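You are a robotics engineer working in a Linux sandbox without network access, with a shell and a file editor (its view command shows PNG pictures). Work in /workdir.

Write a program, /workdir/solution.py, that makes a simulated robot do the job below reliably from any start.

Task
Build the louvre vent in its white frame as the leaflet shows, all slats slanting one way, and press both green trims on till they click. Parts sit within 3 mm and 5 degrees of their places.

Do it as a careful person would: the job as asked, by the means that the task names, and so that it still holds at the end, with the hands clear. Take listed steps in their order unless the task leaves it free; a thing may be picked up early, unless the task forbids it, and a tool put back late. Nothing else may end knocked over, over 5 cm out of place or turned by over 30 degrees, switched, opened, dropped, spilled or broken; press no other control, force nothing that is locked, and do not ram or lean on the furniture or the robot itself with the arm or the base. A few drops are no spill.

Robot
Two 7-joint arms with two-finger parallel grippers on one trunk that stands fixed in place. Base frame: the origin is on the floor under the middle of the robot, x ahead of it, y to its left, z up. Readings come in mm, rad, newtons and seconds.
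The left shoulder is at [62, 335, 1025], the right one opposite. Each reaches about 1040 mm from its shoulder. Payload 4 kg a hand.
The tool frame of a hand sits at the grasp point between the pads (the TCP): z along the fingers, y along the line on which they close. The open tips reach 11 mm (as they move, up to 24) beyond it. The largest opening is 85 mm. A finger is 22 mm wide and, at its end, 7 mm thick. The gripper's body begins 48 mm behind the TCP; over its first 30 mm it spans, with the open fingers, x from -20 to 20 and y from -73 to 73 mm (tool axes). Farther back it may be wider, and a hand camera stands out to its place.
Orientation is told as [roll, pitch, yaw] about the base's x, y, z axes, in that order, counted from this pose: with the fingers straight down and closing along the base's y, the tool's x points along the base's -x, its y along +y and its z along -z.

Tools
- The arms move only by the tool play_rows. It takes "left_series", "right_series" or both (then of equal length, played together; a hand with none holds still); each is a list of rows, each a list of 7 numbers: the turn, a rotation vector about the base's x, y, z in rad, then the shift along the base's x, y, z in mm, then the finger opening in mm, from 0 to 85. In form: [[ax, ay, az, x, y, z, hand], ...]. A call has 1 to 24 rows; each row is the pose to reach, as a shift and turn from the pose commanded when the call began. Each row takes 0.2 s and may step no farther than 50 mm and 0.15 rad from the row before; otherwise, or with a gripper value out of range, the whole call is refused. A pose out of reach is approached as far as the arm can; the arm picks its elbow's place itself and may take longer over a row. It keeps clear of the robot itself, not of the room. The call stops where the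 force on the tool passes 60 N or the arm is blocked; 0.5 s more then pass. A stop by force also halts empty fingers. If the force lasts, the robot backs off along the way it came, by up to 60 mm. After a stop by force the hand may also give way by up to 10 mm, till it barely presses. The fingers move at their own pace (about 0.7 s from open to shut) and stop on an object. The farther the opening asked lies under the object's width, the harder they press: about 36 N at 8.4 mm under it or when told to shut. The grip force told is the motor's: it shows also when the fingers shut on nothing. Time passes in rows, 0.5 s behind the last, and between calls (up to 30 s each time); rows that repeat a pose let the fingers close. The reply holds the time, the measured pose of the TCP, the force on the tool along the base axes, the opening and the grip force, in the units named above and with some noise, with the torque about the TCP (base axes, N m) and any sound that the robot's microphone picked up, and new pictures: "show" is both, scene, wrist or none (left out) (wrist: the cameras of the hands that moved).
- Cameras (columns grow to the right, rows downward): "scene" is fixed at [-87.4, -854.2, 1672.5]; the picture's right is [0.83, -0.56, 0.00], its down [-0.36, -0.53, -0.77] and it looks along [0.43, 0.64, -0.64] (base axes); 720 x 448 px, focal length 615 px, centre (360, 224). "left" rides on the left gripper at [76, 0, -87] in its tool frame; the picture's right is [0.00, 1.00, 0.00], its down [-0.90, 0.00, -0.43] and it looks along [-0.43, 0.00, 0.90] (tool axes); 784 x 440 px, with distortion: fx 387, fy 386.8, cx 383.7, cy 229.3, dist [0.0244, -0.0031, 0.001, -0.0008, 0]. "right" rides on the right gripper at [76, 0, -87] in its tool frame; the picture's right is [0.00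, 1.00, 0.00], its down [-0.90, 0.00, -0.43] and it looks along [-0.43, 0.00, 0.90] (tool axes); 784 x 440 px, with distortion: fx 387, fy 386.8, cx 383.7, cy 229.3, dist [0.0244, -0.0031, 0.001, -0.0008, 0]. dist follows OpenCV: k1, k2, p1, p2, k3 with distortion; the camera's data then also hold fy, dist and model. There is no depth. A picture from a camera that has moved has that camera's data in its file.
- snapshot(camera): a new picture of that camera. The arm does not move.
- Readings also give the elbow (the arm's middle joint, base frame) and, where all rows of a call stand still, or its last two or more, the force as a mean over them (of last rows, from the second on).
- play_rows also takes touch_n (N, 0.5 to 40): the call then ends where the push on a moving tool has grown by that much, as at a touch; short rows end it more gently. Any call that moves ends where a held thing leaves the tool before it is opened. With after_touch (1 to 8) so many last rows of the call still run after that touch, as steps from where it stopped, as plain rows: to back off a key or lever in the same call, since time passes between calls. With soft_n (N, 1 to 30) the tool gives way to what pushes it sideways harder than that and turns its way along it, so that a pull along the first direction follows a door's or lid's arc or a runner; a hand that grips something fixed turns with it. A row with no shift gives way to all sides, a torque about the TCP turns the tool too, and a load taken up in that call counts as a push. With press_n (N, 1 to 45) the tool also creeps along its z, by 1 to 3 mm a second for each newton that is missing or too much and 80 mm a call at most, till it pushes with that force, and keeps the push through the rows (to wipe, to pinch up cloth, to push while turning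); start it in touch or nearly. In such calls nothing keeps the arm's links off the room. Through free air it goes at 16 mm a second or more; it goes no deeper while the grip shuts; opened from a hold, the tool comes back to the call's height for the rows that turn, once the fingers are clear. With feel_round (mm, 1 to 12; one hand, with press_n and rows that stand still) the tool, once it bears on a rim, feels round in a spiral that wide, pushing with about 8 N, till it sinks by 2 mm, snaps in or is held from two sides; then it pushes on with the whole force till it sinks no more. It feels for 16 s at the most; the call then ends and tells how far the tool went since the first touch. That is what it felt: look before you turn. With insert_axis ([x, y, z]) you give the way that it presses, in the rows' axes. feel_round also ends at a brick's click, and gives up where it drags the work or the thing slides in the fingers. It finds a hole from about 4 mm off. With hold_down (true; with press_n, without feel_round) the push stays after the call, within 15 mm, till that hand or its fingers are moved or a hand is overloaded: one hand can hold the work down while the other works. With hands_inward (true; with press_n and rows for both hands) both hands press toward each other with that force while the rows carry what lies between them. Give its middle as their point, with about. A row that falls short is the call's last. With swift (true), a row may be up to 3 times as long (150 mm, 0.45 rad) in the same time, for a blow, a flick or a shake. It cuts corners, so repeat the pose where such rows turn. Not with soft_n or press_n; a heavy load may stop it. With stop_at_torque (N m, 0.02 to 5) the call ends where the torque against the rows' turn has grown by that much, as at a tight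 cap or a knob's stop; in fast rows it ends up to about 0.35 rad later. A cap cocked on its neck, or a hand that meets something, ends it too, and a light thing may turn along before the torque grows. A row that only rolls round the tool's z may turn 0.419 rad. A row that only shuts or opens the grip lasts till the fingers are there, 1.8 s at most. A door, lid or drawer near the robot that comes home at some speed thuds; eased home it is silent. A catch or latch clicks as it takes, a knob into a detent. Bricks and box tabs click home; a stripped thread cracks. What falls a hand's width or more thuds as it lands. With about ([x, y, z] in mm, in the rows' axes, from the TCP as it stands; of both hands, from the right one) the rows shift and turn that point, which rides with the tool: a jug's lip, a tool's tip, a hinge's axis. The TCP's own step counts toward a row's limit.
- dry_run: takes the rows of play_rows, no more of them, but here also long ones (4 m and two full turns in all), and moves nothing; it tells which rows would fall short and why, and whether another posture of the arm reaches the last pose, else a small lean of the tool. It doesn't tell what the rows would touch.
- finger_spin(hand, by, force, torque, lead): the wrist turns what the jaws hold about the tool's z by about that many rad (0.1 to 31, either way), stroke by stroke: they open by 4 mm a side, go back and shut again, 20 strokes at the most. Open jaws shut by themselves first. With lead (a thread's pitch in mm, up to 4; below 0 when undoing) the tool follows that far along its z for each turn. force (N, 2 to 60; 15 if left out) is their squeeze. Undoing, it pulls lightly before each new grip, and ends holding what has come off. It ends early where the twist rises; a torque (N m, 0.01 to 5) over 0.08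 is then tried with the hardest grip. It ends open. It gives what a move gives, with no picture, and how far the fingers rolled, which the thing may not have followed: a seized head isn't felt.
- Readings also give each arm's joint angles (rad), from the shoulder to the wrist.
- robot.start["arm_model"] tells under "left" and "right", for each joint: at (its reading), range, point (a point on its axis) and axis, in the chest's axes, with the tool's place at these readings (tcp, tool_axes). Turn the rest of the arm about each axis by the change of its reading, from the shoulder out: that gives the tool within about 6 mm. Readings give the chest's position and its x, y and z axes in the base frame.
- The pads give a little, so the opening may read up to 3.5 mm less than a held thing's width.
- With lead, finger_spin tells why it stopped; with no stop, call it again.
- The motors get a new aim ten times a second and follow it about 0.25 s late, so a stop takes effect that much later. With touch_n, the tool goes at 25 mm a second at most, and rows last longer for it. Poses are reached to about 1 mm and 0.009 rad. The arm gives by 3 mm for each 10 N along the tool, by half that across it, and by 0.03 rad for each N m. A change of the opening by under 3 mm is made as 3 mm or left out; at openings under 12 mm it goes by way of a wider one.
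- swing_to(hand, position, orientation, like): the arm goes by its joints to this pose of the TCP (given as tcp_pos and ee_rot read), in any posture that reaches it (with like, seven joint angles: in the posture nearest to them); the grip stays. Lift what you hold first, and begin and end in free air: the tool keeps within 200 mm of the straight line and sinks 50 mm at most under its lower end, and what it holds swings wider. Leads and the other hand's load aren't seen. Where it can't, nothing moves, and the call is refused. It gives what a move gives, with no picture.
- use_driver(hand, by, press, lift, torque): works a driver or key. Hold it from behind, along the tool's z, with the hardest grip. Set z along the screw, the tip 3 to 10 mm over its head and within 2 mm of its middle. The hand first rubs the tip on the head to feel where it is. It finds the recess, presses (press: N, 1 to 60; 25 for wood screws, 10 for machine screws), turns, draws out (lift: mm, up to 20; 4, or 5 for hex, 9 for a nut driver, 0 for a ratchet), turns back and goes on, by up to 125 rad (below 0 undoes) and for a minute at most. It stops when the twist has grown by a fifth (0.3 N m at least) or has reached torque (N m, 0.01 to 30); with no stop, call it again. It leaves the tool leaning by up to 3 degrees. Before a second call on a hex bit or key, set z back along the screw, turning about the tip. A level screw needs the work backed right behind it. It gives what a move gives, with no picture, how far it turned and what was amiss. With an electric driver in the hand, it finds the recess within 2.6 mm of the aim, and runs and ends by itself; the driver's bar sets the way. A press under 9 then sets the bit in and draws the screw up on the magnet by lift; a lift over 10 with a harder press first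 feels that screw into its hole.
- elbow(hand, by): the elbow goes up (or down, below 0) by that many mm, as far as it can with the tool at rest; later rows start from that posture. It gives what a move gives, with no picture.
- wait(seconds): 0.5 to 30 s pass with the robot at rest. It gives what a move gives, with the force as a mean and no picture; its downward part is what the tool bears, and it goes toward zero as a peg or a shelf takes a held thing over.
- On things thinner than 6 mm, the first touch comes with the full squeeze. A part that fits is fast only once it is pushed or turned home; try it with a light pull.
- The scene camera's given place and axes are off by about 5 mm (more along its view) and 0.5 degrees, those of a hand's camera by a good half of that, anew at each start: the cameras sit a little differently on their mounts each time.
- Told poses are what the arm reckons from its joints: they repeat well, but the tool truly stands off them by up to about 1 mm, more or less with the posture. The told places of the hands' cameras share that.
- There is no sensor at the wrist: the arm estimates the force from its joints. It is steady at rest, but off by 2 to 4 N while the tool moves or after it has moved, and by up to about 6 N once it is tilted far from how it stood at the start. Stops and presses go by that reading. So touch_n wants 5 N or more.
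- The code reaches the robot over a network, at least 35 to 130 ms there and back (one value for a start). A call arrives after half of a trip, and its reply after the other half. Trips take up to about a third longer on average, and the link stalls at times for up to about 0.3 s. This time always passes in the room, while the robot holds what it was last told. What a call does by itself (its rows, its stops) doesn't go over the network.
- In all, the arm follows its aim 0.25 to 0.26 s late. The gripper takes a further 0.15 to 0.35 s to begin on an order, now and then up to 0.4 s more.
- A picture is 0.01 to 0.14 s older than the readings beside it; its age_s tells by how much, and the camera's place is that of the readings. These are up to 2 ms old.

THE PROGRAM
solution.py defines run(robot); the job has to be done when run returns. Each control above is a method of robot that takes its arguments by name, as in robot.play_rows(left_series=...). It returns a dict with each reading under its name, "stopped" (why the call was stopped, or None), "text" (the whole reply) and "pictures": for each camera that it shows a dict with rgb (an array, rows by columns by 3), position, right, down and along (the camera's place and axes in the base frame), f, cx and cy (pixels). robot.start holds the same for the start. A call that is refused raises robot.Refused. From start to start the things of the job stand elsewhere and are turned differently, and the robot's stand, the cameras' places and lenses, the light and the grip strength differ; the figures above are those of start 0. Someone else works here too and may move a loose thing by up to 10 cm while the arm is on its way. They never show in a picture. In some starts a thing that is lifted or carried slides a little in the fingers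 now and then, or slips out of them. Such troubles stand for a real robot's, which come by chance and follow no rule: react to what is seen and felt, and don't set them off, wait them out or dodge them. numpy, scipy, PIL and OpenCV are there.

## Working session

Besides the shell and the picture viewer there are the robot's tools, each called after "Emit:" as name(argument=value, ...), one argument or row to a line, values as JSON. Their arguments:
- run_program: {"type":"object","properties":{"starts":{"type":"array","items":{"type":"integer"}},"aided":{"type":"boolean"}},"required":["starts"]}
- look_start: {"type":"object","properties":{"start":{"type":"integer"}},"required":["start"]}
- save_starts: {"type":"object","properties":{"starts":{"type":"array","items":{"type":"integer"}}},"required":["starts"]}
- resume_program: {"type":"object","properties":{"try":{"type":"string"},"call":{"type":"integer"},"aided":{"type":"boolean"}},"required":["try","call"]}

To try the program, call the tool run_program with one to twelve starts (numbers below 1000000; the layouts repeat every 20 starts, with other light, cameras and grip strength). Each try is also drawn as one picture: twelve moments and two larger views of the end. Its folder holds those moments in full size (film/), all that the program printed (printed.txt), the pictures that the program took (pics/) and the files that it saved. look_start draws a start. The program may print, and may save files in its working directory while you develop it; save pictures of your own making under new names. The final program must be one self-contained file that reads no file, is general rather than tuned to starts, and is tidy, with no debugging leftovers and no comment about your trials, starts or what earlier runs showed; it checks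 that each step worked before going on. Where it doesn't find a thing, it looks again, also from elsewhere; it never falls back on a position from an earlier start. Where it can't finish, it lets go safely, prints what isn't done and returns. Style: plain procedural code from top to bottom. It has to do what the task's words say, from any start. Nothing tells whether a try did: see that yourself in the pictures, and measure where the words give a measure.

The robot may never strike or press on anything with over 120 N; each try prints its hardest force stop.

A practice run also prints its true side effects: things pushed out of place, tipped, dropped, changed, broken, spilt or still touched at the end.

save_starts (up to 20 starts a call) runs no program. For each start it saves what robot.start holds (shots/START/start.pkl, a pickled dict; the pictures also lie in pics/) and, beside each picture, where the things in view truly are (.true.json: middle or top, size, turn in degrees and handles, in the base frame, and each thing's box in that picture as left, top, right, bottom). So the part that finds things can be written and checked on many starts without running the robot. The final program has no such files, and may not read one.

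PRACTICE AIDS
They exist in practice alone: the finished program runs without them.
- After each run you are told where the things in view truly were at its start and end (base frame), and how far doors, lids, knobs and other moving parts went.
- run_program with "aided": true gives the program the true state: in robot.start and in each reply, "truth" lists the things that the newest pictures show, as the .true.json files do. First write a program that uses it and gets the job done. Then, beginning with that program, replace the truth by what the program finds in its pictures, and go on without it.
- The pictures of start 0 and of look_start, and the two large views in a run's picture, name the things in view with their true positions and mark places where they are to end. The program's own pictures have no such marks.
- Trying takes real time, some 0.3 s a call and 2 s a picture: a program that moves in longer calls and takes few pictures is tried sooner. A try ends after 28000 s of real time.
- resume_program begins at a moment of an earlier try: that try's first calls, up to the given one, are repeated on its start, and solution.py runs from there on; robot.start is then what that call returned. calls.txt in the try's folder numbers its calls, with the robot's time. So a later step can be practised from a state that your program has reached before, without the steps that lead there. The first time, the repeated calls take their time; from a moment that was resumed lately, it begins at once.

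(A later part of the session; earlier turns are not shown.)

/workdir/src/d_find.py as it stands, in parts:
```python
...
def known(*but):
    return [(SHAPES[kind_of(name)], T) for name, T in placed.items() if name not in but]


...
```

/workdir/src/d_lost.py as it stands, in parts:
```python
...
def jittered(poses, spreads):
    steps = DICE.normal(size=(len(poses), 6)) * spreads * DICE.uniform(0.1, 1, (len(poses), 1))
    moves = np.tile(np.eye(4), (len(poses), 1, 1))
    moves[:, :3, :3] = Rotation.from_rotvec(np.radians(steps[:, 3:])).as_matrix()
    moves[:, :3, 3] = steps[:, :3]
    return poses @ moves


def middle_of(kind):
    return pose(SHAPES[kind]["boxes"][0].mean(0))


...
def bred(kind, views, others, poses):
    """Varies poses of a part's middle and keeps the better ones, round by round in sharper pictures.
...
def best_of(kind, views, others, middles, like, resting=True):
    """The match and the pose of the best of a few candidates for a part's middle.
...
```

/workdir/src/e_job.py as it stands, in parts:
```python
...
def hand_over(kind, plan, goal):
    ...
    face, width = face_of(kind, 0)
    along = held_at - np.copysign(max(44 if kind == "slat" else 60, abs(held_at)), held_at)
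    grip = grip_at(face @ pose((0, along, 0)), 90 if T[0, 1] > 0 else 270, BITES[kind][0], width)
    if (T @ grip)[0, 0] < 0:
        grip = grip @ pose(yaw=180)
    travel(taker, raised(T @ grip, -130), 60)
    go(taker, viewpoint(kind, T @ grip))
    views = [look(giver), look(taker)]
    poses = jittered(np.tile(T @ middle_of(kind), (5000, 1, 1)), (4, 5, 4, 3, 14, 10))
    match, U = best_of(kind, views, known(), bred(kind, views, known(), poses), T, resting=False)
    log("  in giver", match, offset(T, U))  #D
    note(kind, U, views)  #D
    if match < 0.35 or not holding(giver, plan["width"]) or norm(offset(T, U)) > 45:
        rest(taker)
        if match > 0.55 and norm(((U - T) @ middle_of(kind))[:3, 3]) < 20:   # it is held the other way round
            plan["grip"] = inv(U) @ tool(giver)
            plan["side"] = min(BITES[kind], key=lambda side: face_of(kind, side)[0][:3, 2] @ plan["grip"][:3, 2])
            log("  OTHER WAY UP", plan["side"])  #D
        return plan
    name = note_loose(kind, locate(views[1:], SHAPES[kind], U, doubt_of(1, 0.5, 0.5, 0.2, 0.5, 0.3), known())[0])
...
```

```bash
cd /workdir && dev/lg 026 | head -90
```

```text
[328 623] STEP trim near
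[336 633]     bred [0.91 0.91 0.9  0.9  0.89 0.89]
[336 633]     fallen trim 0.19 0.30 0.77 False True [-24.6  191.13   0.21   0.82   1.53 -89.43]
[336 633]     fallen trim 0.18 0.00 0.86 False True [ -24.5   190.47   12.04 -126.01 -127.3    -0.4 ]
[336 633]     fallen trim 0.96 -0.24 0.99 False True [-24.81 178.78   0.9   -0.83  -0.89 -88.94]
[336 633]     fallen trim 0.97 0.00 0.99 False True [-24.81 179.01  12.89 125.51 127.84  -1.22]
[336 633]     fallen trim 0.96 -0.24 0.99 False True [-24.82 178.78   0.88  -0.78  -0.86 -88.94]
[336 633]     fallen trim 0.97 0.00 0.99 False True [-24.82 179.    12.88 125.53 127.88  -1.14]
[336 633]   FOUND trim 0.97 [-24.82 179.    12.88 125.53 127.88  -1.14] up [-0.02  0.   -1.  ]
[336 633]   plan trim loose 0 (np.float64(13.8), 'right', 180, array([-83.33,   0.  ,   0.  ,  12.  ,  12.37,   9.5 , 181.08]))
[336 633]   plan trim loose 0 (np.float64(13.8), 'right', 180, array([-83.33,   0.  ,   0.  ,  12.  ,  12.37,   9.5 , 181.08]))
[340 662]   near look trim loose 0 0.80 [-0.43  0.36  0.57 -0.06  0.    0.06]
[343 666]   still there 0.80 0.95 [ 0.04 -0.21 -0.26  0.06  0.03  0.15]
[344 668]   at grip [-0.03  0.07  0.05 -0.12  0.01 -0.02] [-0.1, 0.2, 2.0]
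[345 668]   still there 0.77 0.95 [-0.6  -0.    0.18 -0.05 -0.    0.03]
[346 670]   gap 20.80 33.40 [1.1, 1.9, 0.7]
[346 670]   way out [np.int64(0), np.int64(5), np.int64(18128), np.int64(15), np.int64(20), np.int64(25)]
[353 686]     bred [0.63 0.63 0.63 0.62 0.61 0.6 ]
[353 686]     fallen trim 0.65 0.30 0.88 False True [-189.49  -25.89  160.55  -67.51  -67.09  -71.12]
[353 686]     fallen trim 0.65 -0.10 0.88 False True [-189.32  -13.91  161.13   71.8    70.92  -68.21]
[353 686]     fallen trim 0.61 0.30 0.86 False True [-236.59  -21.17  160.7   -69.81  -64.15  -74.48]
[353 686]     fallen trim 0.66 -0.05 0.87 False True [-205.76  -11.69  161.42   75.56   69.97  -70.67]
[353 686]     fallen trim 0.56 0.30 0.85 False True [-228.66  -32.14  159.91  -63.34  -68.56  -68.28]
[353 686]     fallen trim 0.63 -0.12 0.88 False True [-210.77  -18.71  160.88   69.21   73.69  -64.23]
[353 686]     fallen trim 0.65 0.30 0.87 False True [-198.57  -26.49  160.53  -67.65  -67.54  -70.76]
[353 686]     fallen trim 0.66 -0.06 0.87 False True [-198.47  -14.5   161.02   71.31   70.68  -68.24]
[353 686]     fallen trim 0.26 0.30 0.87 False True [-192.05  -23.01  163.    -75.45  -76.26  -64.61]
[353 686]     fallen trim 0.01 0.30 0.89 False True [-188.79  -29.78  165.17  -66.98  -69.59  -69.38]
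[353 686]     fallen trim 0.59 0.30 0.89 False True [-189.38  -27.22  160.68  -69.99  -69.42  -69.9 ]
[353 686]     fallen trim 0.54 0.30 0.88 False True [-189.99  -26.12  160.13  -65.39  -64.25  -72.8 ]
[353 686]     fallen trim 0.25 0.30 0.90 False True [-189.11  -24.58  158.88  -67.14  -66.66  -72.74]
[353 686]     fallen trim 0.11 0.30 0.84 False True [-186.38  -25.69  164.92  -66.22  -73.4   -70.57]
[353 686]     fallen trim 0.36 0.30 0.74 False True [-189.92  -20.63  169.69  -56.31  -60.2   -72.64]
[353 686]     fallen trim 0.30 0.30 0.87 False True [-190.6   -29.81  152.71  -76.88  -71.78  -70.3 ]
[353 686]     fallen trim 0.16 0.30 0.91 False True [-184.1   -25.32  157.58  -61.52  -61.51  -73.07]
[353 686]     fallen trim 0.63 0.30 0.88 False True [-189.31  -25.51  160.58  -68.3   -67.47  -71.05]
[353 686]     fallen trim 0.31 0.30 0.88 False True [-190.13  -25.83  159.84  -69.23  -69.49  -68.34]
[353 686]     fallen trim 0.61 0.30 0.87 False True [-189.56  -25.64  160.74  -69.79  -66.89  -71.94]
[353 686]     fallen trim 0.14 0.30 0.90 False True [-185.5   -28.54  160.17  -77.09  -76.87  -60.87]
[353 686]     fallen trim 0.36 0.30 0.84 False True [-216.67  -26.44  167.74  -61.67  -61.76  -74.  ]
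[353 686]     fallen trim 0.61 0.30 0.88 False True [-189.25  -25.87  160.6   -68.55  -67.05  -71.51]
[353 686]     fallen trim 0.10 0.30 0.90 False True [-188.16  -28.61  155.09  -68.41  -64.13  -71.58]
[353 686]     fallen trim 0.23 0.30 0.86 False True [-189.94  -16.62  168.47  -67.38  -67.27  -72.11]
[353 686]     fallen trim 0.62 0.30 0.88 False True [-189.09  -27.16  160.59  -67.5   -67.84  -70.4 ]
[353 686]     fallen trim 0.65 0.30 0.88 False True [-190.9   -26.88  160.43  -67.59  -66.24  -71.89]
[353 686]     fallen trim 0.53 0.30 0.87 False True [-189.55  -24.49  160.56  -68.73  -67.74  -70.91]
[353 686]     fallen trim 0.22 0.30 0.92 False True [-184.82  -21.44  161.25  -80.43  -86.09  -56.37]
[353 686]     fallen trim 0.64 0.30 0.85 False True [-220.92  -27.59  160.22  -66.48  -64.12  -73.46]
[353 686]     fallen trim 0.54 0.30 0.90 False True [-188.8   -28.73  161.03  -69.92  -71.44  -67.81]
[353 686]     fallen trim 0.02 0.30 0.89 False True [-190.14  -27.39  156.5   -70.47  -70.02  -69.23]
[353 686]     fallen trim 0.66 0.30 0.86 False True [-221.23  -25.88  160.41  -66.86  -66.73  -71.21]
[353 686]     fallen trim 0.69 0.30 0.88 False True [-189.3   -25.86  160.5   -66.98  -66.61  -71.35]
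[353 686]     fallen trim 0.09 0.30 0.90 False True [-189.81  -26.55  156.48  -70.45  -69.51  -67.28]
[353 686]     fallen trim 0.01 0.30 0.88 False True [-189.39  -26.68  165.16  -68.05  -69.73  -69.72]
[353 686]     fallen trim 0.34 0.30 0.89 False True [-188.67  -25.73  158.24  -58.83  -58.94  -75.49]
[353 686]     fallen trim 0.63 0.30 0.88 False True [-189.69  -25.5   160.54  -67.54  -67.17  -71.08]
[353 686]   in giver 0.69 [  0.02 -62.16   0.52  -0.5    3.34   0.12]
[361 718]     bred [0.64 0.64 0.63 0.62 0.61 0.59]
[361 718]     fallen trim 0.65 0.30 0.87 False True [-189.49  -25.69  160.47  -68.19  -66.6   -71.65]
[361 718]     fallen trim 0.65 -0.09 0.87 False True [-189.13  -13.71  161.05   72.39   70.62  -68.92]
[361 718]     fallen trim 0.61 0.30 0.87 False True [-198.92  -26.58  160.41  -67.22  -67.44  -70.59]
[361 718]     fallen trim 0.61 -0.11 0.87 False True [-198.9   -14.6   160.96   71.26   71.14  -67.88]
[361 718]     fallen trim 0.73 0.30 0.98 False True [-124.97  -26.27  160.57  -67.13  -67.28  -70.7 ]
[361 718]     fallen trim 0.74 -0.07 0.98 False True [-124.89  -14.33  161.16   71.44   71.22  -67.86]
[361 718]     fallen trim 0.60 0.30 0.85 False True [-222.21  -25.32  160.39  -67.87  -66.91  -71.32]
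[361 718]     fallen trim 0.61 -0.18 0.85 False True [-222.    -13.29  160.96   71.99   70.7   -68.63]
[361 718]     fallen trim 0.62 0.30 0.98 False True [-126.73  -24.92  160.66  -68.47  -70.1   -68.42]
[361 718]     fallen trim 0.15 0.30 0.98 False True [-129.69  -28.8   157.79  -65.18  -69.53  -72.31]
[361 718]     fallen trim 0.14 0.30 0.54 False True [-127.78  -34.06  171.26  -72.82  -69.06  -68.86]
[361 718]     fallen trim 0.69 0.30 0.98 False True [-125.16  -25.41  160.71  -67.62  -68.36  -69.94]
[361 718]     fallen trim 0.81 0.30 0.98 False True [-125.01  -25.95  160.51  -66.67  -66.96  -70.81]
[361 718]     fallen trim 0.75 0.30 0.98 False True [-124.6   -25.8   160.63  -67.94  -68.17  -70.15]
[361 718]     fallen trim 0.12 0.30 0.98 False True [-126.11  -24.48  154.83  -67.    -66.66  -68.97]
[361 718]     fallen trim 0.18 0.30 0.97 False True [-119.28  -18.76  165.46  -57.39  -57.4   -74.63]
[361 718]     fallen trim 0.30 0.30 0.98 False True [-122.51  -24.41  163.34  -78.3   -77.61  -63.68]
[361 718]     fallen trim 0.74 0.30 0.98 False True [-125.32  -24.72  160.37  -65.05  -65.97  -71.09]
[361 718]     fallen trim 0.78 0.30 0.98 False True [-125.58  -25.94  160.43  -65.2   -65.73  -71.48]
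[361 718]     fallen trim 0.25 0.30 0.74 False True [-119.64  -24.6   171.7   -64.91  -65.94  -74.21]
[361 718]     fallen trim 0.07 0.30 0.98 False True [-125.27  -24.55  156.88  -66.78  -68.03  -70.15]
[361 718]     fallen trim 0.60 0.30 0.98 False True [-126.86  -25.82  160.69  -68.69  -69.95  -68.66]
[361 718]     fallen trim 0.77 0.30 0.98 False True [-124.62  -27.04  160.88  -70.77  -70.49  -69.02]
[361 718]     fallen trim 0.18 0.30 0.98 False True [-120.95  -21.79  159.26  -84.25  -84.49  -55.11]
[361 718]     fallen trim 0.79 0.30 0.98 False True [-124.39  -26.47  160.44  -66.76  -66.5   -71.27]
[361 718]     fallen trim 0.10 0.30 0.82 False True [-124.8   -24.54  159.3   -64.12  -71.34  -74.08]
[361 718]     fallen trim 0.49 0.30 0.97 False True [-130.21  -30.77  167.7   -66.95  -67.55  -70.45]
[361 718]     fallen trim 0.76 0.30 0.98 False True [-123.85  -26.26  160.67  -68.59  -68.3   -70.3 ]
[361 718]     fallen trim 0.06 0.30 0.98 False True [-134.71  -27.    153.88  -53.77  -59.39  -74.32]
[361 718]     fallen trim 0.47 0.30 0.97 False True [-121.74  -26.05  167.91  -62.73  -62.    -74.23]
[361 718]     fallen trim 0.45 0.30 0.96 False True [-103.81  -25.23  169.63  -70.44  -65.42  -73.64]
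[361 718]     fallen trim 0.48 0.30 0.98 False True [-131.45  -27.84  153.01  -67.89  -69.95  -68.15]
```

View /workdir/runs/026_start35/film.png

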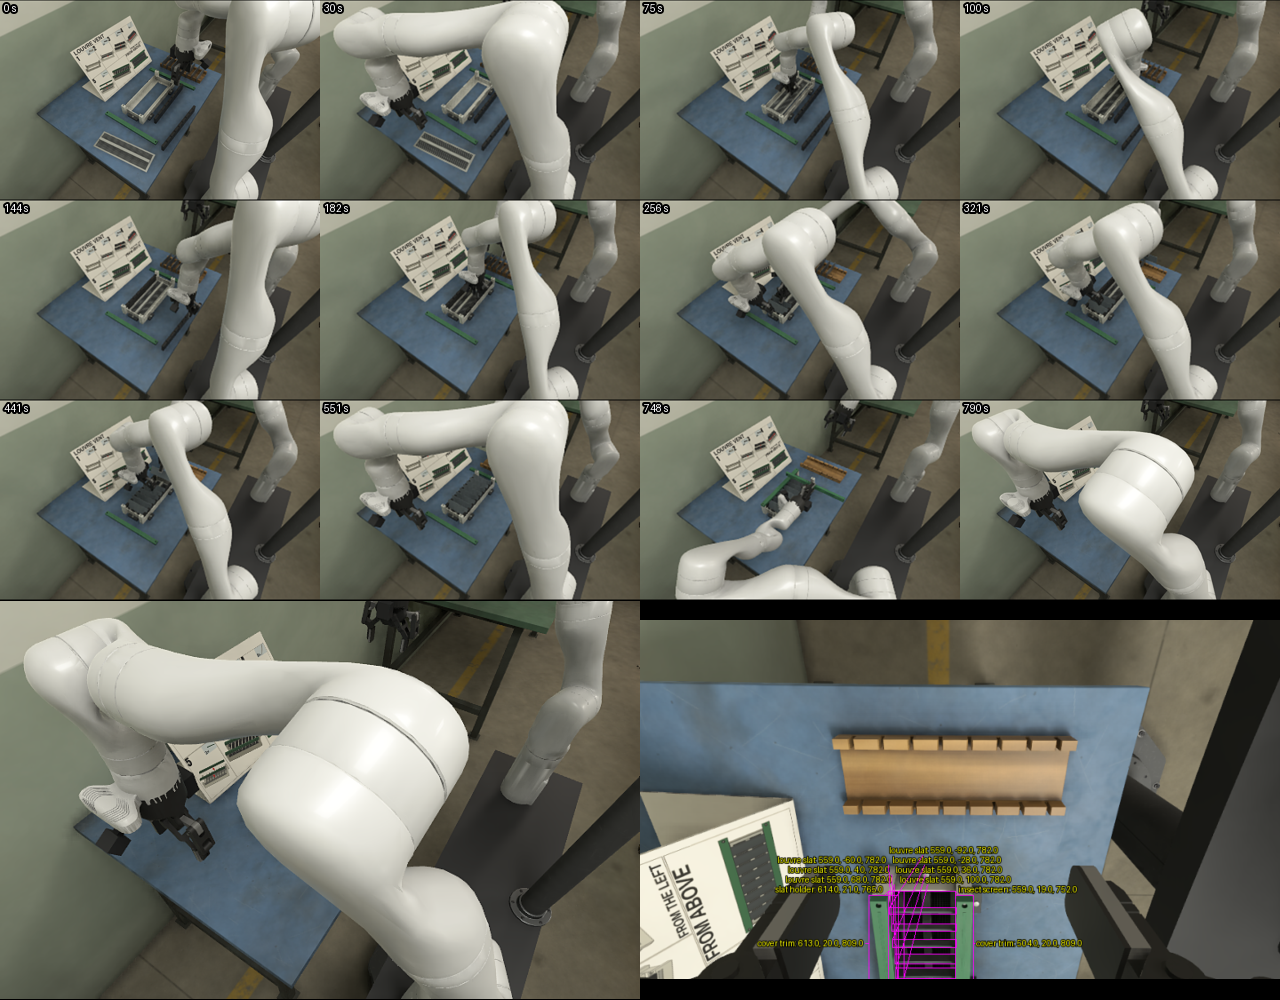

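```bash
cd /workdir && sed -i 's/anchor\\|refine}/anchor\\|refine\\|fallen\\|bred\\|way out\\|still there}/' dev/lg && dev/lg 026 "in giver" | cut -c1-130; python3 - <<'E'
from dev.ed import *
sub(e,'''    poses = jittered(np.tile(T @ middle_of(kind), (5000, 1, 1)), (4, 5, 4, 3, 14, 10))
    match, U = best_of(kind, views, known(), bred(kind, views, known(), poses), T, resting=False)
''','''    poses = jittered(np.tile(T @ middle_of(kind), (5000, 1, 1)), (4, 5, 4, 3, 14, 10))
    middles = [T @ middle_of(kind)] + bred(kind, views, known(), poses)
    match, U = best_of(kind, views, known(), middles, T, resting=False)
''')
from dev.off import *
for n in range(74,86):
    v=L('runs/025_start40/v%03d.pkl'%n); print(n,v['call'],v['hand'],end=' | ')
E
```

```text
[353 686]   in giver 0.69 [  0.02 -62.16   0.52  -0.5    3.34   0.12]
[361 718]   in giver 0.81 [-0.19  2.33  0.3   0.09  3.2   0.17]
[365 737]   at grip [-0.31 -0.66  0.17 -0.2  -0.05 -0.05] [2.8, 3.6, -2.5]
[367 740]   gap 21.30 34.00 [3.2, 3.9, -2.2]
[377 762]   held trim 0.70 0.93 0.76 [-0.24 -0.9  -0.2   0.21 -0.07 -0.19] [-0.36  0.13 -0.16  0.1  -0.1   0.01] [0.22 0.7  0.75]
[377 762]   slid [ 0.91  0.67 -0.36  0.17 -0.31 -0.18]
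[378 764]   before [-0.37  0.29  9.09  0.36  0.   -0.27] [-0.3, -0.3, -1.0]
[380 771]    reply play_rows ["stopped in row 1 (left hand): TOUCH"]
[380 771]   after [ 0.45  0.26 -0.3   0.07  0.41 -0.1 ] [-1.6, -0.8, -0.5]
[382 772]   seated trim 0.81 [ 0.61 -0.12  0.23 -0.08  0.12 -0.21] [0.64 0.94 0.67] 0.30
[386 777]   seated trim 0.84 [ 0.75 -0.37  0.44 -0.03  0.4  -0.12] [0.68 0.99 0.7 ] 0.30
[390 785]    reply play_rows ['heard: snap', "stopped in row 13 (left hand): TOUCH"]
[390 785]   press 30 True [-0.19  0.33 -0.01] [-1.2, 1.3, 1.2]
74 224 right | 75 227 right | 76 229 right | 77 237 right | 78 239 right | 79 241 right | 80 243 right | 81 252 right | 82 254 right | 83 256 right | 84 258 right | 85 260 right | 
```

```bash
cd /workdir && python3 -m dev.res2 025_start40 77 slat 46 -301 39 11
```

```text
call 237 ['frame', 'rack', 'screen', 'holder far', 'holder near', 'slat 1', 'slat 2', 'slat 3', 'slat 4', 'slat 5', 'slat 6']
```

Emit:
resume_program(
  try="025_start40",
  call=237,
)

```text
start 40: the program ran to its end; ended at 772 s after 126 calls; force stops 0; side effects: none; picture: runs/027_start40/film.png
truly, at the start (base frame, mm): insect screen middle [484.0, 321.0, 749.0], turned 13.0 degrees; slat holder middle [345.0, 2.0, 762.0], turned -86.0 degrees; slat holder middle [421.0, 49.0, 762.0], turned -94.0 degrees; louvre slat middle [399.0, -282.0, 769.0], turned 0.0 degrees; louvre slat middle [433.0, -282.0, 769.0], turned 0.0 degrees; louvre slat middle [467.0, -282.0, 769.0], turned 0.0 degrees; louvre slat middle [501.0, -282.0, 769.0], turned 0.0 degrees; louvre slat middle [535.0, -282.0, 769.0], turned 0.0 degrees; louvre slat middle [569.0, -282.0, 769.0], turned 0.0 degrees; louvre slat middle [603.0, -282.0, 769.0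], turned 0.0 degrees; louvre slat middle [637.0, -282.0, 769.0], turned 0.0 degrees; cover trim middle [518.0, 222.0, 746.0], turned 0.0 degrees; cover trim middle [493.0, -177.0, 746.0], turned 0.0 degrees; louvre frame middle [558.0, 20.0, 775.0], turned -90.0 degrees
truly, at the end (base frame, mm): insect screen middle [559.0, 21.0, 752.0], turned 90.0 degrees; slat holder middle [504.0, 21.0, 765.0], turned -90.0 degrees; slat holder middle [613.0, 21.0, 765.0], turned -90.0 degrees; louvre slat middle [558.0, 132.0, 782.0], turned 90.0 degrees; louvre slat middle [558.0, 100.0, 782.0], turned 90.0 degrees; louvre slat middle [559.0, 64.0, 788.0], turned 90.0 degrees; louvre slat middle [557.0, 36.0, 782.0], turned 90.0 degrees; louvre slat middle [557.0, 4.0, 782.0], turned 90.0 degrees; louvre slat middle [557.0, -28.0, 782.0], turned 90.0 degrees; louvre slat middle [559.0, -60.0, 782.0], turned -90.0 degrees; louvre slat middle [558.0, -92.0, 782.0], turned 90.0 degrees; cover trim middle [518.0, 222.0, 746.0], turned 0.0 degrees; cover trim middle [493.0, -177.0, 746.0], turned 0.0 degrees
The vent is built.
```

```bash
cd /workdir && dev/lg 027 | cut -c1-140
```

```text
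[237 460] STEP slat 7
[245 470]   FOUND slat 0.72 [  64.32 -294.36   24.45    6.88  -89.07    7.15] up [ 1.   -0.    0.01]
[245 470]   plan slat loose 0 (np.float64(22.8), 'right', 90, array([ 16.17,   0.  , -20.  ,   5.  ,   0.87,   0.87,  99.  ]))
[245 470]   plan slat loose 0 (np.float64(22.8), 'right', 90, array([ 16.17,   0.  , -20.  ,   5.  ,   0.87,   0.87,  99.  ]))
[249 503]   near look slat loose 0 0.62 [ 0.16 -0.18 -1.25  0.06 -0.04  0.03]
[254 512]   at grip [ 0.06 -0.01  3.93  0.06  0.05 -0.15] [0.5, 1.1, -1.5]
[256 514]   gap 40.30 31.90 [1.2, -0.3, -2.3]
[257 516]   lay down [-211.      0.      1.5   127.28   -0.    127.28]
[261 528]    reply play_rows ["stopped in row 18 (right hand): TOUCH"]
[274 555]   FOUND slat 0.83 [-173.16   -1.79   -0.33   -0.21  -87.76   -0.59] up [1.   0.   0.04]
[274 555]   plan slat loose 0 (np.float64(13.5), 'left', 90, array([48.5 ,  0.  ,  0.  , 12.  ,  0.82,  0.82, 89.53]))
[274 555]   plan slat loose 0 (np.float64(13.5), 'left', 90, array([48.5 ,  0.  ,  0.  , 12.  ,  0.82,  0.82, 89.53]))
[278 590]   near look slat loose 0 0.98 [-0.9   0.56 -1.8   0.21 -0.03  0.02]
[283 598]    reply play_rows ["stopped in row 13 (left hand): TOUCH"]
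[283 598]   at grip [-0.09 -0.02  0.58 -0.07  0.34  0.01] [-2.7, 0.6, 0.8]
[285 601]    reply play_rows ['stopped in row 2 (left hand): the held thing left the tool; the commanded pose is now the measured one']
[285 601]   gap 0.00 25.30 [-1.9, 0.6, 0.3]
[297 624]   FOUND slat 0.81 [-219.8    -2.32    1.      1.82   91.17   -1.33] up [-1.    0.01 -0.02]
[297 624]   plan slat loose 0 (np.float64(15.2), 'left', -90, array([ 48.5 ,   0.  ,   0.  ,  12.  ,   1.55,   1.55, 268.03]))
[297 624]   plan slat loose 0 (np.float64(15.6), 'left', -90, array([ 48.5 ,   0.  ,   0.  ,  12.  ,   1.55,   1.55, 268.03]))
[300 653]   near look slat loose 0 0.89 [ 0.36 -0.38  1.2  -0.12  0.01 -0.14]
[305 662]    reply play_rows ["stopped in row 12 (left hand): TOUCH"]
[305 662]   at grip [-0.2   0.32  1.24 -0.1   0.24 -0.15] [-0.3, 0.2, 0.8]
[307 664]   gap 41.90 31.90 [-0.9, -1.1, 4.4]
[307 664]   INWARD 93.77
[309 668]   SHORT left [ 0.73  6.64 -0.18  0.28  0.16 -0.58]
[310 669]   SHORT left [ 1.71  6.29 -0.18  0.29 -0.01 -0.52]
[311 670]   SHORT left [ 1.87  6.09 -0.16  0.34 -0.35 -0.17]
[312 671]   SHORT left [ -3.65 -18.6    0.98  -0.98   0.36   1.08]
[318 685]   in giver 0.85 [-0.17  0.6  -0.52  0.48 -1.36 -0.06]
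[322 694]   at grip [-0.53  0.48  0.78  0.09 -0.18  0.13] [1.3, 0.4, -0.6]
[324 697]   gap 3.20 26.60 [1.8, 0.7, -0.5]
[325 698]    CLOSE arms 81.59 hands 7.74
[332 714]   held slat 0.70 0.89 0.76 [-0.07 -0.23  0.79 -0.09  0.01  0.  ] [ 0.04 -0.02  0.04 -0.04  0.    0.  ] [0.25 0.18 0.11]
[332 714]   slid [ 0.58 -0.19  1.6  -0.04  0.29 -0.09]
[333 716]   before [ 0.46 -0.28 30.51 -0.08  0.26 -0.15] [0.4, 0.9, -0.6]
[334 719]   after [-0.45  0.2   0.71 -0.08  0.37 -0.15] [-0.5, -2.8, 3.4]
[335 720]   seated slat 0.93 [ 0.02  0.37  0.69 -0.05  0.04  0.01] [0.93 0.93] 0.00
[338 724]   seated slat 0.94 [ 0.   -0.02  0.3  -0.01  0.01 -0.  ] [0.94 0.94] 0.00
[338 724] cpu 85.33 real 481.78
[338 724] STEP slat 8
[338 724]   plan slat loose 7 (np.float64(2.4), 'right', 0, array([ 0.  ,  0.  ,  0.  , 12.  , 42.5 , 16.  , 90.09]))
[338 724]   plan slat loose 7 (np.float64(2.4), 'right', 0, array([ 0.  ,  0.  ,  0.  , 12.  , 42.5 , 16.  , 90.09]))
[342 732]   near look slat loose 7 0.59 [ 2.96  0.04 -0.21  0.01  0.08 -0.08]
[346 738]   at grip [ 0.3  -0.19  0.07 -0.19 -0.05 -0.18] [-0.1, 1.8, -0.4]
[348 740]   gap 3.20 27.00 [-3.2, 0.0, -0.6]
[354 752]   held slat 0.70 0.88 0.84 [ 0.06  0.12 -0.78 -0.06 -0.03  0.  ] [ 0.04  0.   -0.15 -0.06 -0.01 -0.  ] [0.28 0.19 0.12]
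[354 752]   slid [ 0.36 -0.2   0.24 -0.02  0.03 -0.06]
[355 754]   before [-0.68 -0.07 30.66 -0.03 -0.01  0.13] [-0.2, 2.1, -0.6]
[356 756]   after [ 0.35 -0.21  0.3  -0.09 -0.12  0.04] [1.1, 0.3, 1.6]
[357 757]   seated slat 0.92 [-0.02  0.02  0.11 -0.34 -0.04 -0.01] [0.92 0.92] 0.00
[360 762]   seated slat 0.92 [-0.02 -0.3   0.57  0.06 -0.04  0.01] [0.92 0.92] 0.00
```

```bash
cd /workdir && grep -B2 -h "SHORT" runs/0{1,2}*/log.txt | cut -c1-330 | head -40; grep -h "reply" runs/0*/log.txt | sed 's/.*reply //' | sed 's/[0-9.]\+/N/g' | sort | uniq -c | sort -rn | cut -c1-330 | head -20
```

```text
[83 163]    reply play_rows {'stopped': 'stopped in row 8 (left hand): the force on the tool passed its limit at 68 N (the readings are from after the stop) (hand on the other arm); the commanded pose is now the measured one', 'stops so far': '2, the hardest at 73 N'}
[84 165]    reply play_rows {'stops so far': '2, the hardest at 73 N'}
[84 165]   SHORT left [ 53.16  63.39  27.83   2.72 -13.55  11.69]
--
chest position: [-0.7, 0.0, 1024.8]
chest axes: [[1.0, 0.0, 0.0009], [0.0, 1.0, 0.0001], [-0.0009, -0.0001, 1.0]]
[264 461]   SHORT left [  0.36   0.47 -21.63  -0.57  -0.4    0.31]
--
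chest position: [-0.7, 0.3, 1024.9]
chest axes: [[1.0, 0.0, 0.0009], [0.0, 1.0, -0.0003], [-0.0009, 0.0003, 1.0]]
[272 474]   SHORT left [ -0.23  -0.28 -23.72  -0.4    0.11  -0.09]
--
chest position: [-0.7, 0.1, 1024.8]
chest axes: [[1.0, 0.0, 0.0008], [0.0, 1.0, 0.0], [-0.0008, 0.0, 1.0]]
[308 535]   SHORT right [  0.79  -1.05 -17.82   0.11  -0.8    0.22]
--
chest position: [-0.6, -0.4, 1024.6]
chest axes: [[1.0, 0.0, 0.0008], [0.0, 1.0, 0.0004], [-0.0008, -0.0004, 1.0]]
[316 547]   SHORT right [ -0.27  -0.16 -23.03   0.57   0.    -0.07]
--
[262 459]   press 25 [0.81 0.59 0.87] [-9.2, 1.6, 25.4]
[263 461]   press 35 [0.81 0.59 0.67] [-12.3, 2.9, 34.6]
[264 461]   SHORT left [  1.02   1.03 -22.12  -0.17  -0.8    0.2 ]
--
[271 472]   press 25 [ 0.21 -0.11  1.07] [-7.9, 4.3, 24.7]
[272 474]   press 35 [ 0.21 -0.21  0.97] [-10.6, 6.5, 34.2]
[273 475]   SHORT left [ -0.2   -0.58 -23.62  -0.4    0.29   0.2 ]
[274 476]   SHORT left [-0.07  0.67 -4.63 -0.23 -0.17  0.2 ]
[275 477]   SHORT left [-0.57  0.46 -4.33 -0.29 -0.17  0.2 ]
--
[267 469]   press 40 [ 0.21 -0.01  0.77] [-13.7, 5.6, 39.9]
[268 471]   press 45 [ 0.31 -0.01  0.77] [-15.9, 6.8, 45.5]
[269 472]   SHORT left [ -0.03  -0.73 -23.92  -0.29   0.11   0.14]
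[270 473]   SHORT left [-0.39  1.33 -7.32 -0.29 -0.23  0.  ]
--
[156 292] drop at 22
[159 300]    reply play_rows ['INJECTED DROP']
[162 309]   SHORT right [-1.15 -0.09 -1.02 -1.21 -0.6   1.75]
--
[230 411]    reply play_rows ['INJECTED DROP']
    399 play_rows ['left hand out of reach, approached as far as the arm can: row N (row N: joint N at its end (N is at the shoulder); short by N mm and N rad)']
    146 play_rows ["stopped in row N (right hand): TOUCH"]
    108 play_rows ["stopped in row N (left hand): TOUCH"]
     54 play_rows ['INJECTED DROP']
     49 play_rows ['heard: snap', "stopped in row N (left hand): TOUCH"]
     27 play_rows ['heard: snap', "stopped in row N (right hand): TOUCH"]
     26 play_rows ['left hand out of reach, approached as far as the arm can: row N (row N: joint N, N at its end (N is at the shoulder); short by N mm and N rad)']
     22 play_rows ['right hand out of reach, approached as far as the arm can: row N (row N: joint N at its end (N is at the shoulder); short by N mm and N rad)']
     21 play_rows {'stops so far': 'N, the hardest at N N'}
     12 play_rows ['stopped in row N (right hand): the held thing left the tool; the commanded pose is now the measured one']
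      9 play_rows ['stopped in row N (left hand): the held thing left the tool; the commanded pose is now the measured one']
      6 play_rows {'stopped': "stopped in row N (left hand): TOUCH"}
      6 play_rows ['left hand out of reach, approached as far as the arm can: row N (row N: joint N at its end (N is at the shoulder); short by N mm and N rad)', "stopped in row N (left hand): TOUCH"]
      4 play_rows {'stopped': "stopped in row N (right hand): TOUCH"}
      3 play_rows {'stopped': "stopped in row N (right hand): TOUCH", 'stops so far': 'N, the hardest at N N'}
      2 play_rows ['left hand out of reach, approached as far as the arm can: row N (row N: the arm would meet the other arm; short by N mm and N rad)']
      2 play_rows ['heard: thud, thud']
      1 play_rows {'stopped': 'stopped in row N (left hand): the force on the tool passed its limit at N N (the readings are from after the stop) (hand on the other arm); the commanded pose is now the measured one', 'stops so far': 'N, the hardest at N N'}
      1 play_rows {'stopped': 'stopped in row N (left hand): the force on the tool passed its limit at N N (the readings are from after the stop) (hand on the other arm); the commanded pose is now the measured one', 'right hand out of reach, approached as far as the arm can': 'row N (row N: the arm would meet the other arm; shor
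      1 play_rows ['stopped in row N (left hand): the force on the tool passed its limit at N N (the readings are from after the stop); the commanded pose is now the measured one']
```

```bash
cd /workdir && grep -c "out of reach" runs/0*/log.txt | grep -v ":0"; f=$(grep -l "out of reach" runs/02*/log.txt | tail -1); echo $f; grep -A1 "out of reach" $f | cut -c1-240 | head -24; python3 - <<'E'
from dev.off import *
import glob
for fn in sorted(glob.glob('runs/027_start40/v*.pkl')):
    v=L(fn)
    if 300<=v['call']<=320: print(fn[-7:-4],v['call'],v['hand'],v['read']['left_tcp_pos'],v['read']['left_force'])
E
ls runs/027_start40/film
```

```text
runs/011_start0/log.txt:1
runs/019_start1/log.txt:4
runs/019_start10/log.txt:2
runs/019_start16/log.txt:10
runs/020_start11/log.txt:419
runs/021_start1/log.txt:12
runs/021_start11/log.txt:6
runs/021_start3/log.txt:2
runs/021_start3/log.txt
[92 197]    reply play_rows ['left hand out of reach, approached as far as the arm can: row 4 (row 4: the arm would meet the other arm; short by 1.0 mm and 0.07 rad)']
[92 197]   SHORT left [-1.2   0.04 -0.11  0.    5.5   0.37]
--
[93 198]    reply play_rows ['left hand out of reach, approached as far as the arm can: row 1 (row 1: the arm would meet the other arm; short by 1.0 mm and 0.105 rad)']
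[93 198]   SHORT left [-1.66 -0.17  0.33  0.06  5.62  0.37]
019 300 left [327.7, 66.0, 851.5] [-1.6, 0.1, 0.5]
020 303 left [362.4, 64.3, 793.9] [-0.7, 0.8, 0.5]
021 306 left [362.2, 64.5, 761.3] [-0.4, 0.3, 0.8]
022 317 left [478.5, 16.3, 916.3] [0.7, -3.9, 0.5]
023 318 right [478.5, 16.3, 916.3] [0.7, -3.9, 0.5]
00_0s.png
01_35s.png
02_83s.png
03_108s.png
04_138s.png
05_180s.png
06_237s.png
07_296s.png
08_367s.png
09_453s.png
10_651s.png
11_772s.png
```

```bash
cd /workdir && cat runs/027_start40/calls.txt | sed -n '1,3p;68,76p'; cat > solution.py <<'E'
def run(robot):
    for rows in ([[0,0,0,0,0,10,0]], [[0,0,0,93.8*k/7,0,0,0] for k in (0.4,1,2,3,4,5,6,6.6,7)], [[0,0,0,6.6,0,0,0]], [[0,0,0,6.3,0,0,0]], [[0,0,0,6.1,0,0,0]]):
        r=robot.play_rows(left_series=rows, show="scene")
        print(r["left_tcp_pos"], r["left_force"], r["left_ft_torque"], r["left_finger_gap"], r["stopped"], r.get("heard"))
E
```

```text
1 12.0 s swing_to
2 24.2 s swing_to
3 25.0 s play_rows
68 157.2 s play_rows
69 157.9 s play_rows
70 159.4 s play_rows
71 160.3 s play_rows
72 162.5 s play_rows
73 164.2 s play_rows
74 166.0 s play_rows
75 166.8 s play_rows
76 169.1 s play_rows
```

Emit:
resume_program(
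  try="027_start40",
  call=307,
)

```text
start 40: the program ran to its end; ended at 670 s after 5 calls; force stops 0; side effects: lv slat6 is still touched; lv slat2 is still touched; picture: runs/028_start40/film.png
truly, at the start (base frame, mm): insect screen middle [484.0, 321.0, 749.0], turned 13.0 degrees; slat holder middle [345.0, 2.0, 762.0], turned -86.0 degrees; slat holder middle [421.0, 49.0, 762.0], turned -94.0 degrees; louvre slat middle [399.0, -282.0, 769.0], turned 0.0 degrees; louvre slat middle [433.0, -282.0, 769.0], turned 0.0 degrees; louvre slat middle [467.0, -282.0, 769.0], turned 0.0 degrees; louvre slat middle [501.0, -282.0, 769.0], turned 0.0 degrees; louvre slat middle [535.0, -282.0, 769.0], turned 0.0 degrees; louvre slat middle [569.0, -282.0, 769.0], turned 0.0 degrees; louvre slat middle [603.0, -282.0, 769.0], turned 0.0 degrees; louvre slat middle [637.0, -282.0, 769.0], turned 0.0 degrees; cover trim middle [518.0, 222.0, 746.0], turned 0.0 degrees; cover trim middle [493.0, -177.0, 746.0], turned 0.0 degrees; louvre frame middle [558.0, 20.0, 775.0], turned -90.0 degrees
truly, at the end (base frame, mm): insect screen middle [559.0, 20.0, 752.0], turned 90.0 degrees; slat holder middle [504.0, 19.0, 765.0], turned -90.0 degrees; slat holder middle [615.0, 21.0, 765.0], turned -90.0 degrees; louvre slat middle [559.0, 131.0, 782.0], turned 91.0 degrees; louvre slat middle [560.0, 99.0, 782.0], turned 91.0 degrees; louvre slat middle [561.0, 67.0, 783.0], turned 91.0 degrees; louvre slat middle [560.0, 35.0, 782.0], turned 91.0 degrees; louvre slat middle [560.0, 3.0, 782.0], turned 91.0 degrees; louvre slat middle [560.0, -29.0, 782.0], turned 91.0 degrees; louvre slat middle [446.0, 17.0, 749.0], turned 41.0 degrees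; louvre slat middle [638.0, -282.0, 769.0], turned 0.0 degrees; cover trim middle [518.0, 222.0, 746.0], turned 0.0 degrees; cover trim middle [493.0, -177.0, 746.0], turned 0.0 degrees; louvre frame middle [559.0, 20.0, 775.0], turned -90.0 degrees; louvre leaflet middle [843.0, 24.0, 873.0], turned -80.0 degrees
[361.5, 65.3, 770.6] [0.1, -0.9, -0.1] [0.24, -0.08, -0.07] 41.9 None None
[448.3, 63.6, 771.0] [-14.8, -1.5, 3.1] [0.29, -1.04, -0.2] 41.9 None None
[448.8, 63.2, 770.7] [-23.9, 0.1, 5.9] [0.15, -1.42, -0.21] 41.9 None None
[449.4, 63.2, 770.8] [-32.6, 0.8, 7.3] [0.07, -1.69, -0.27] 41.9 None None
[449.6, 63.0, 771.2] [-38.3, 0.9, 10.2] [0.01, -2.12, -0.38] 41.9 None None
```

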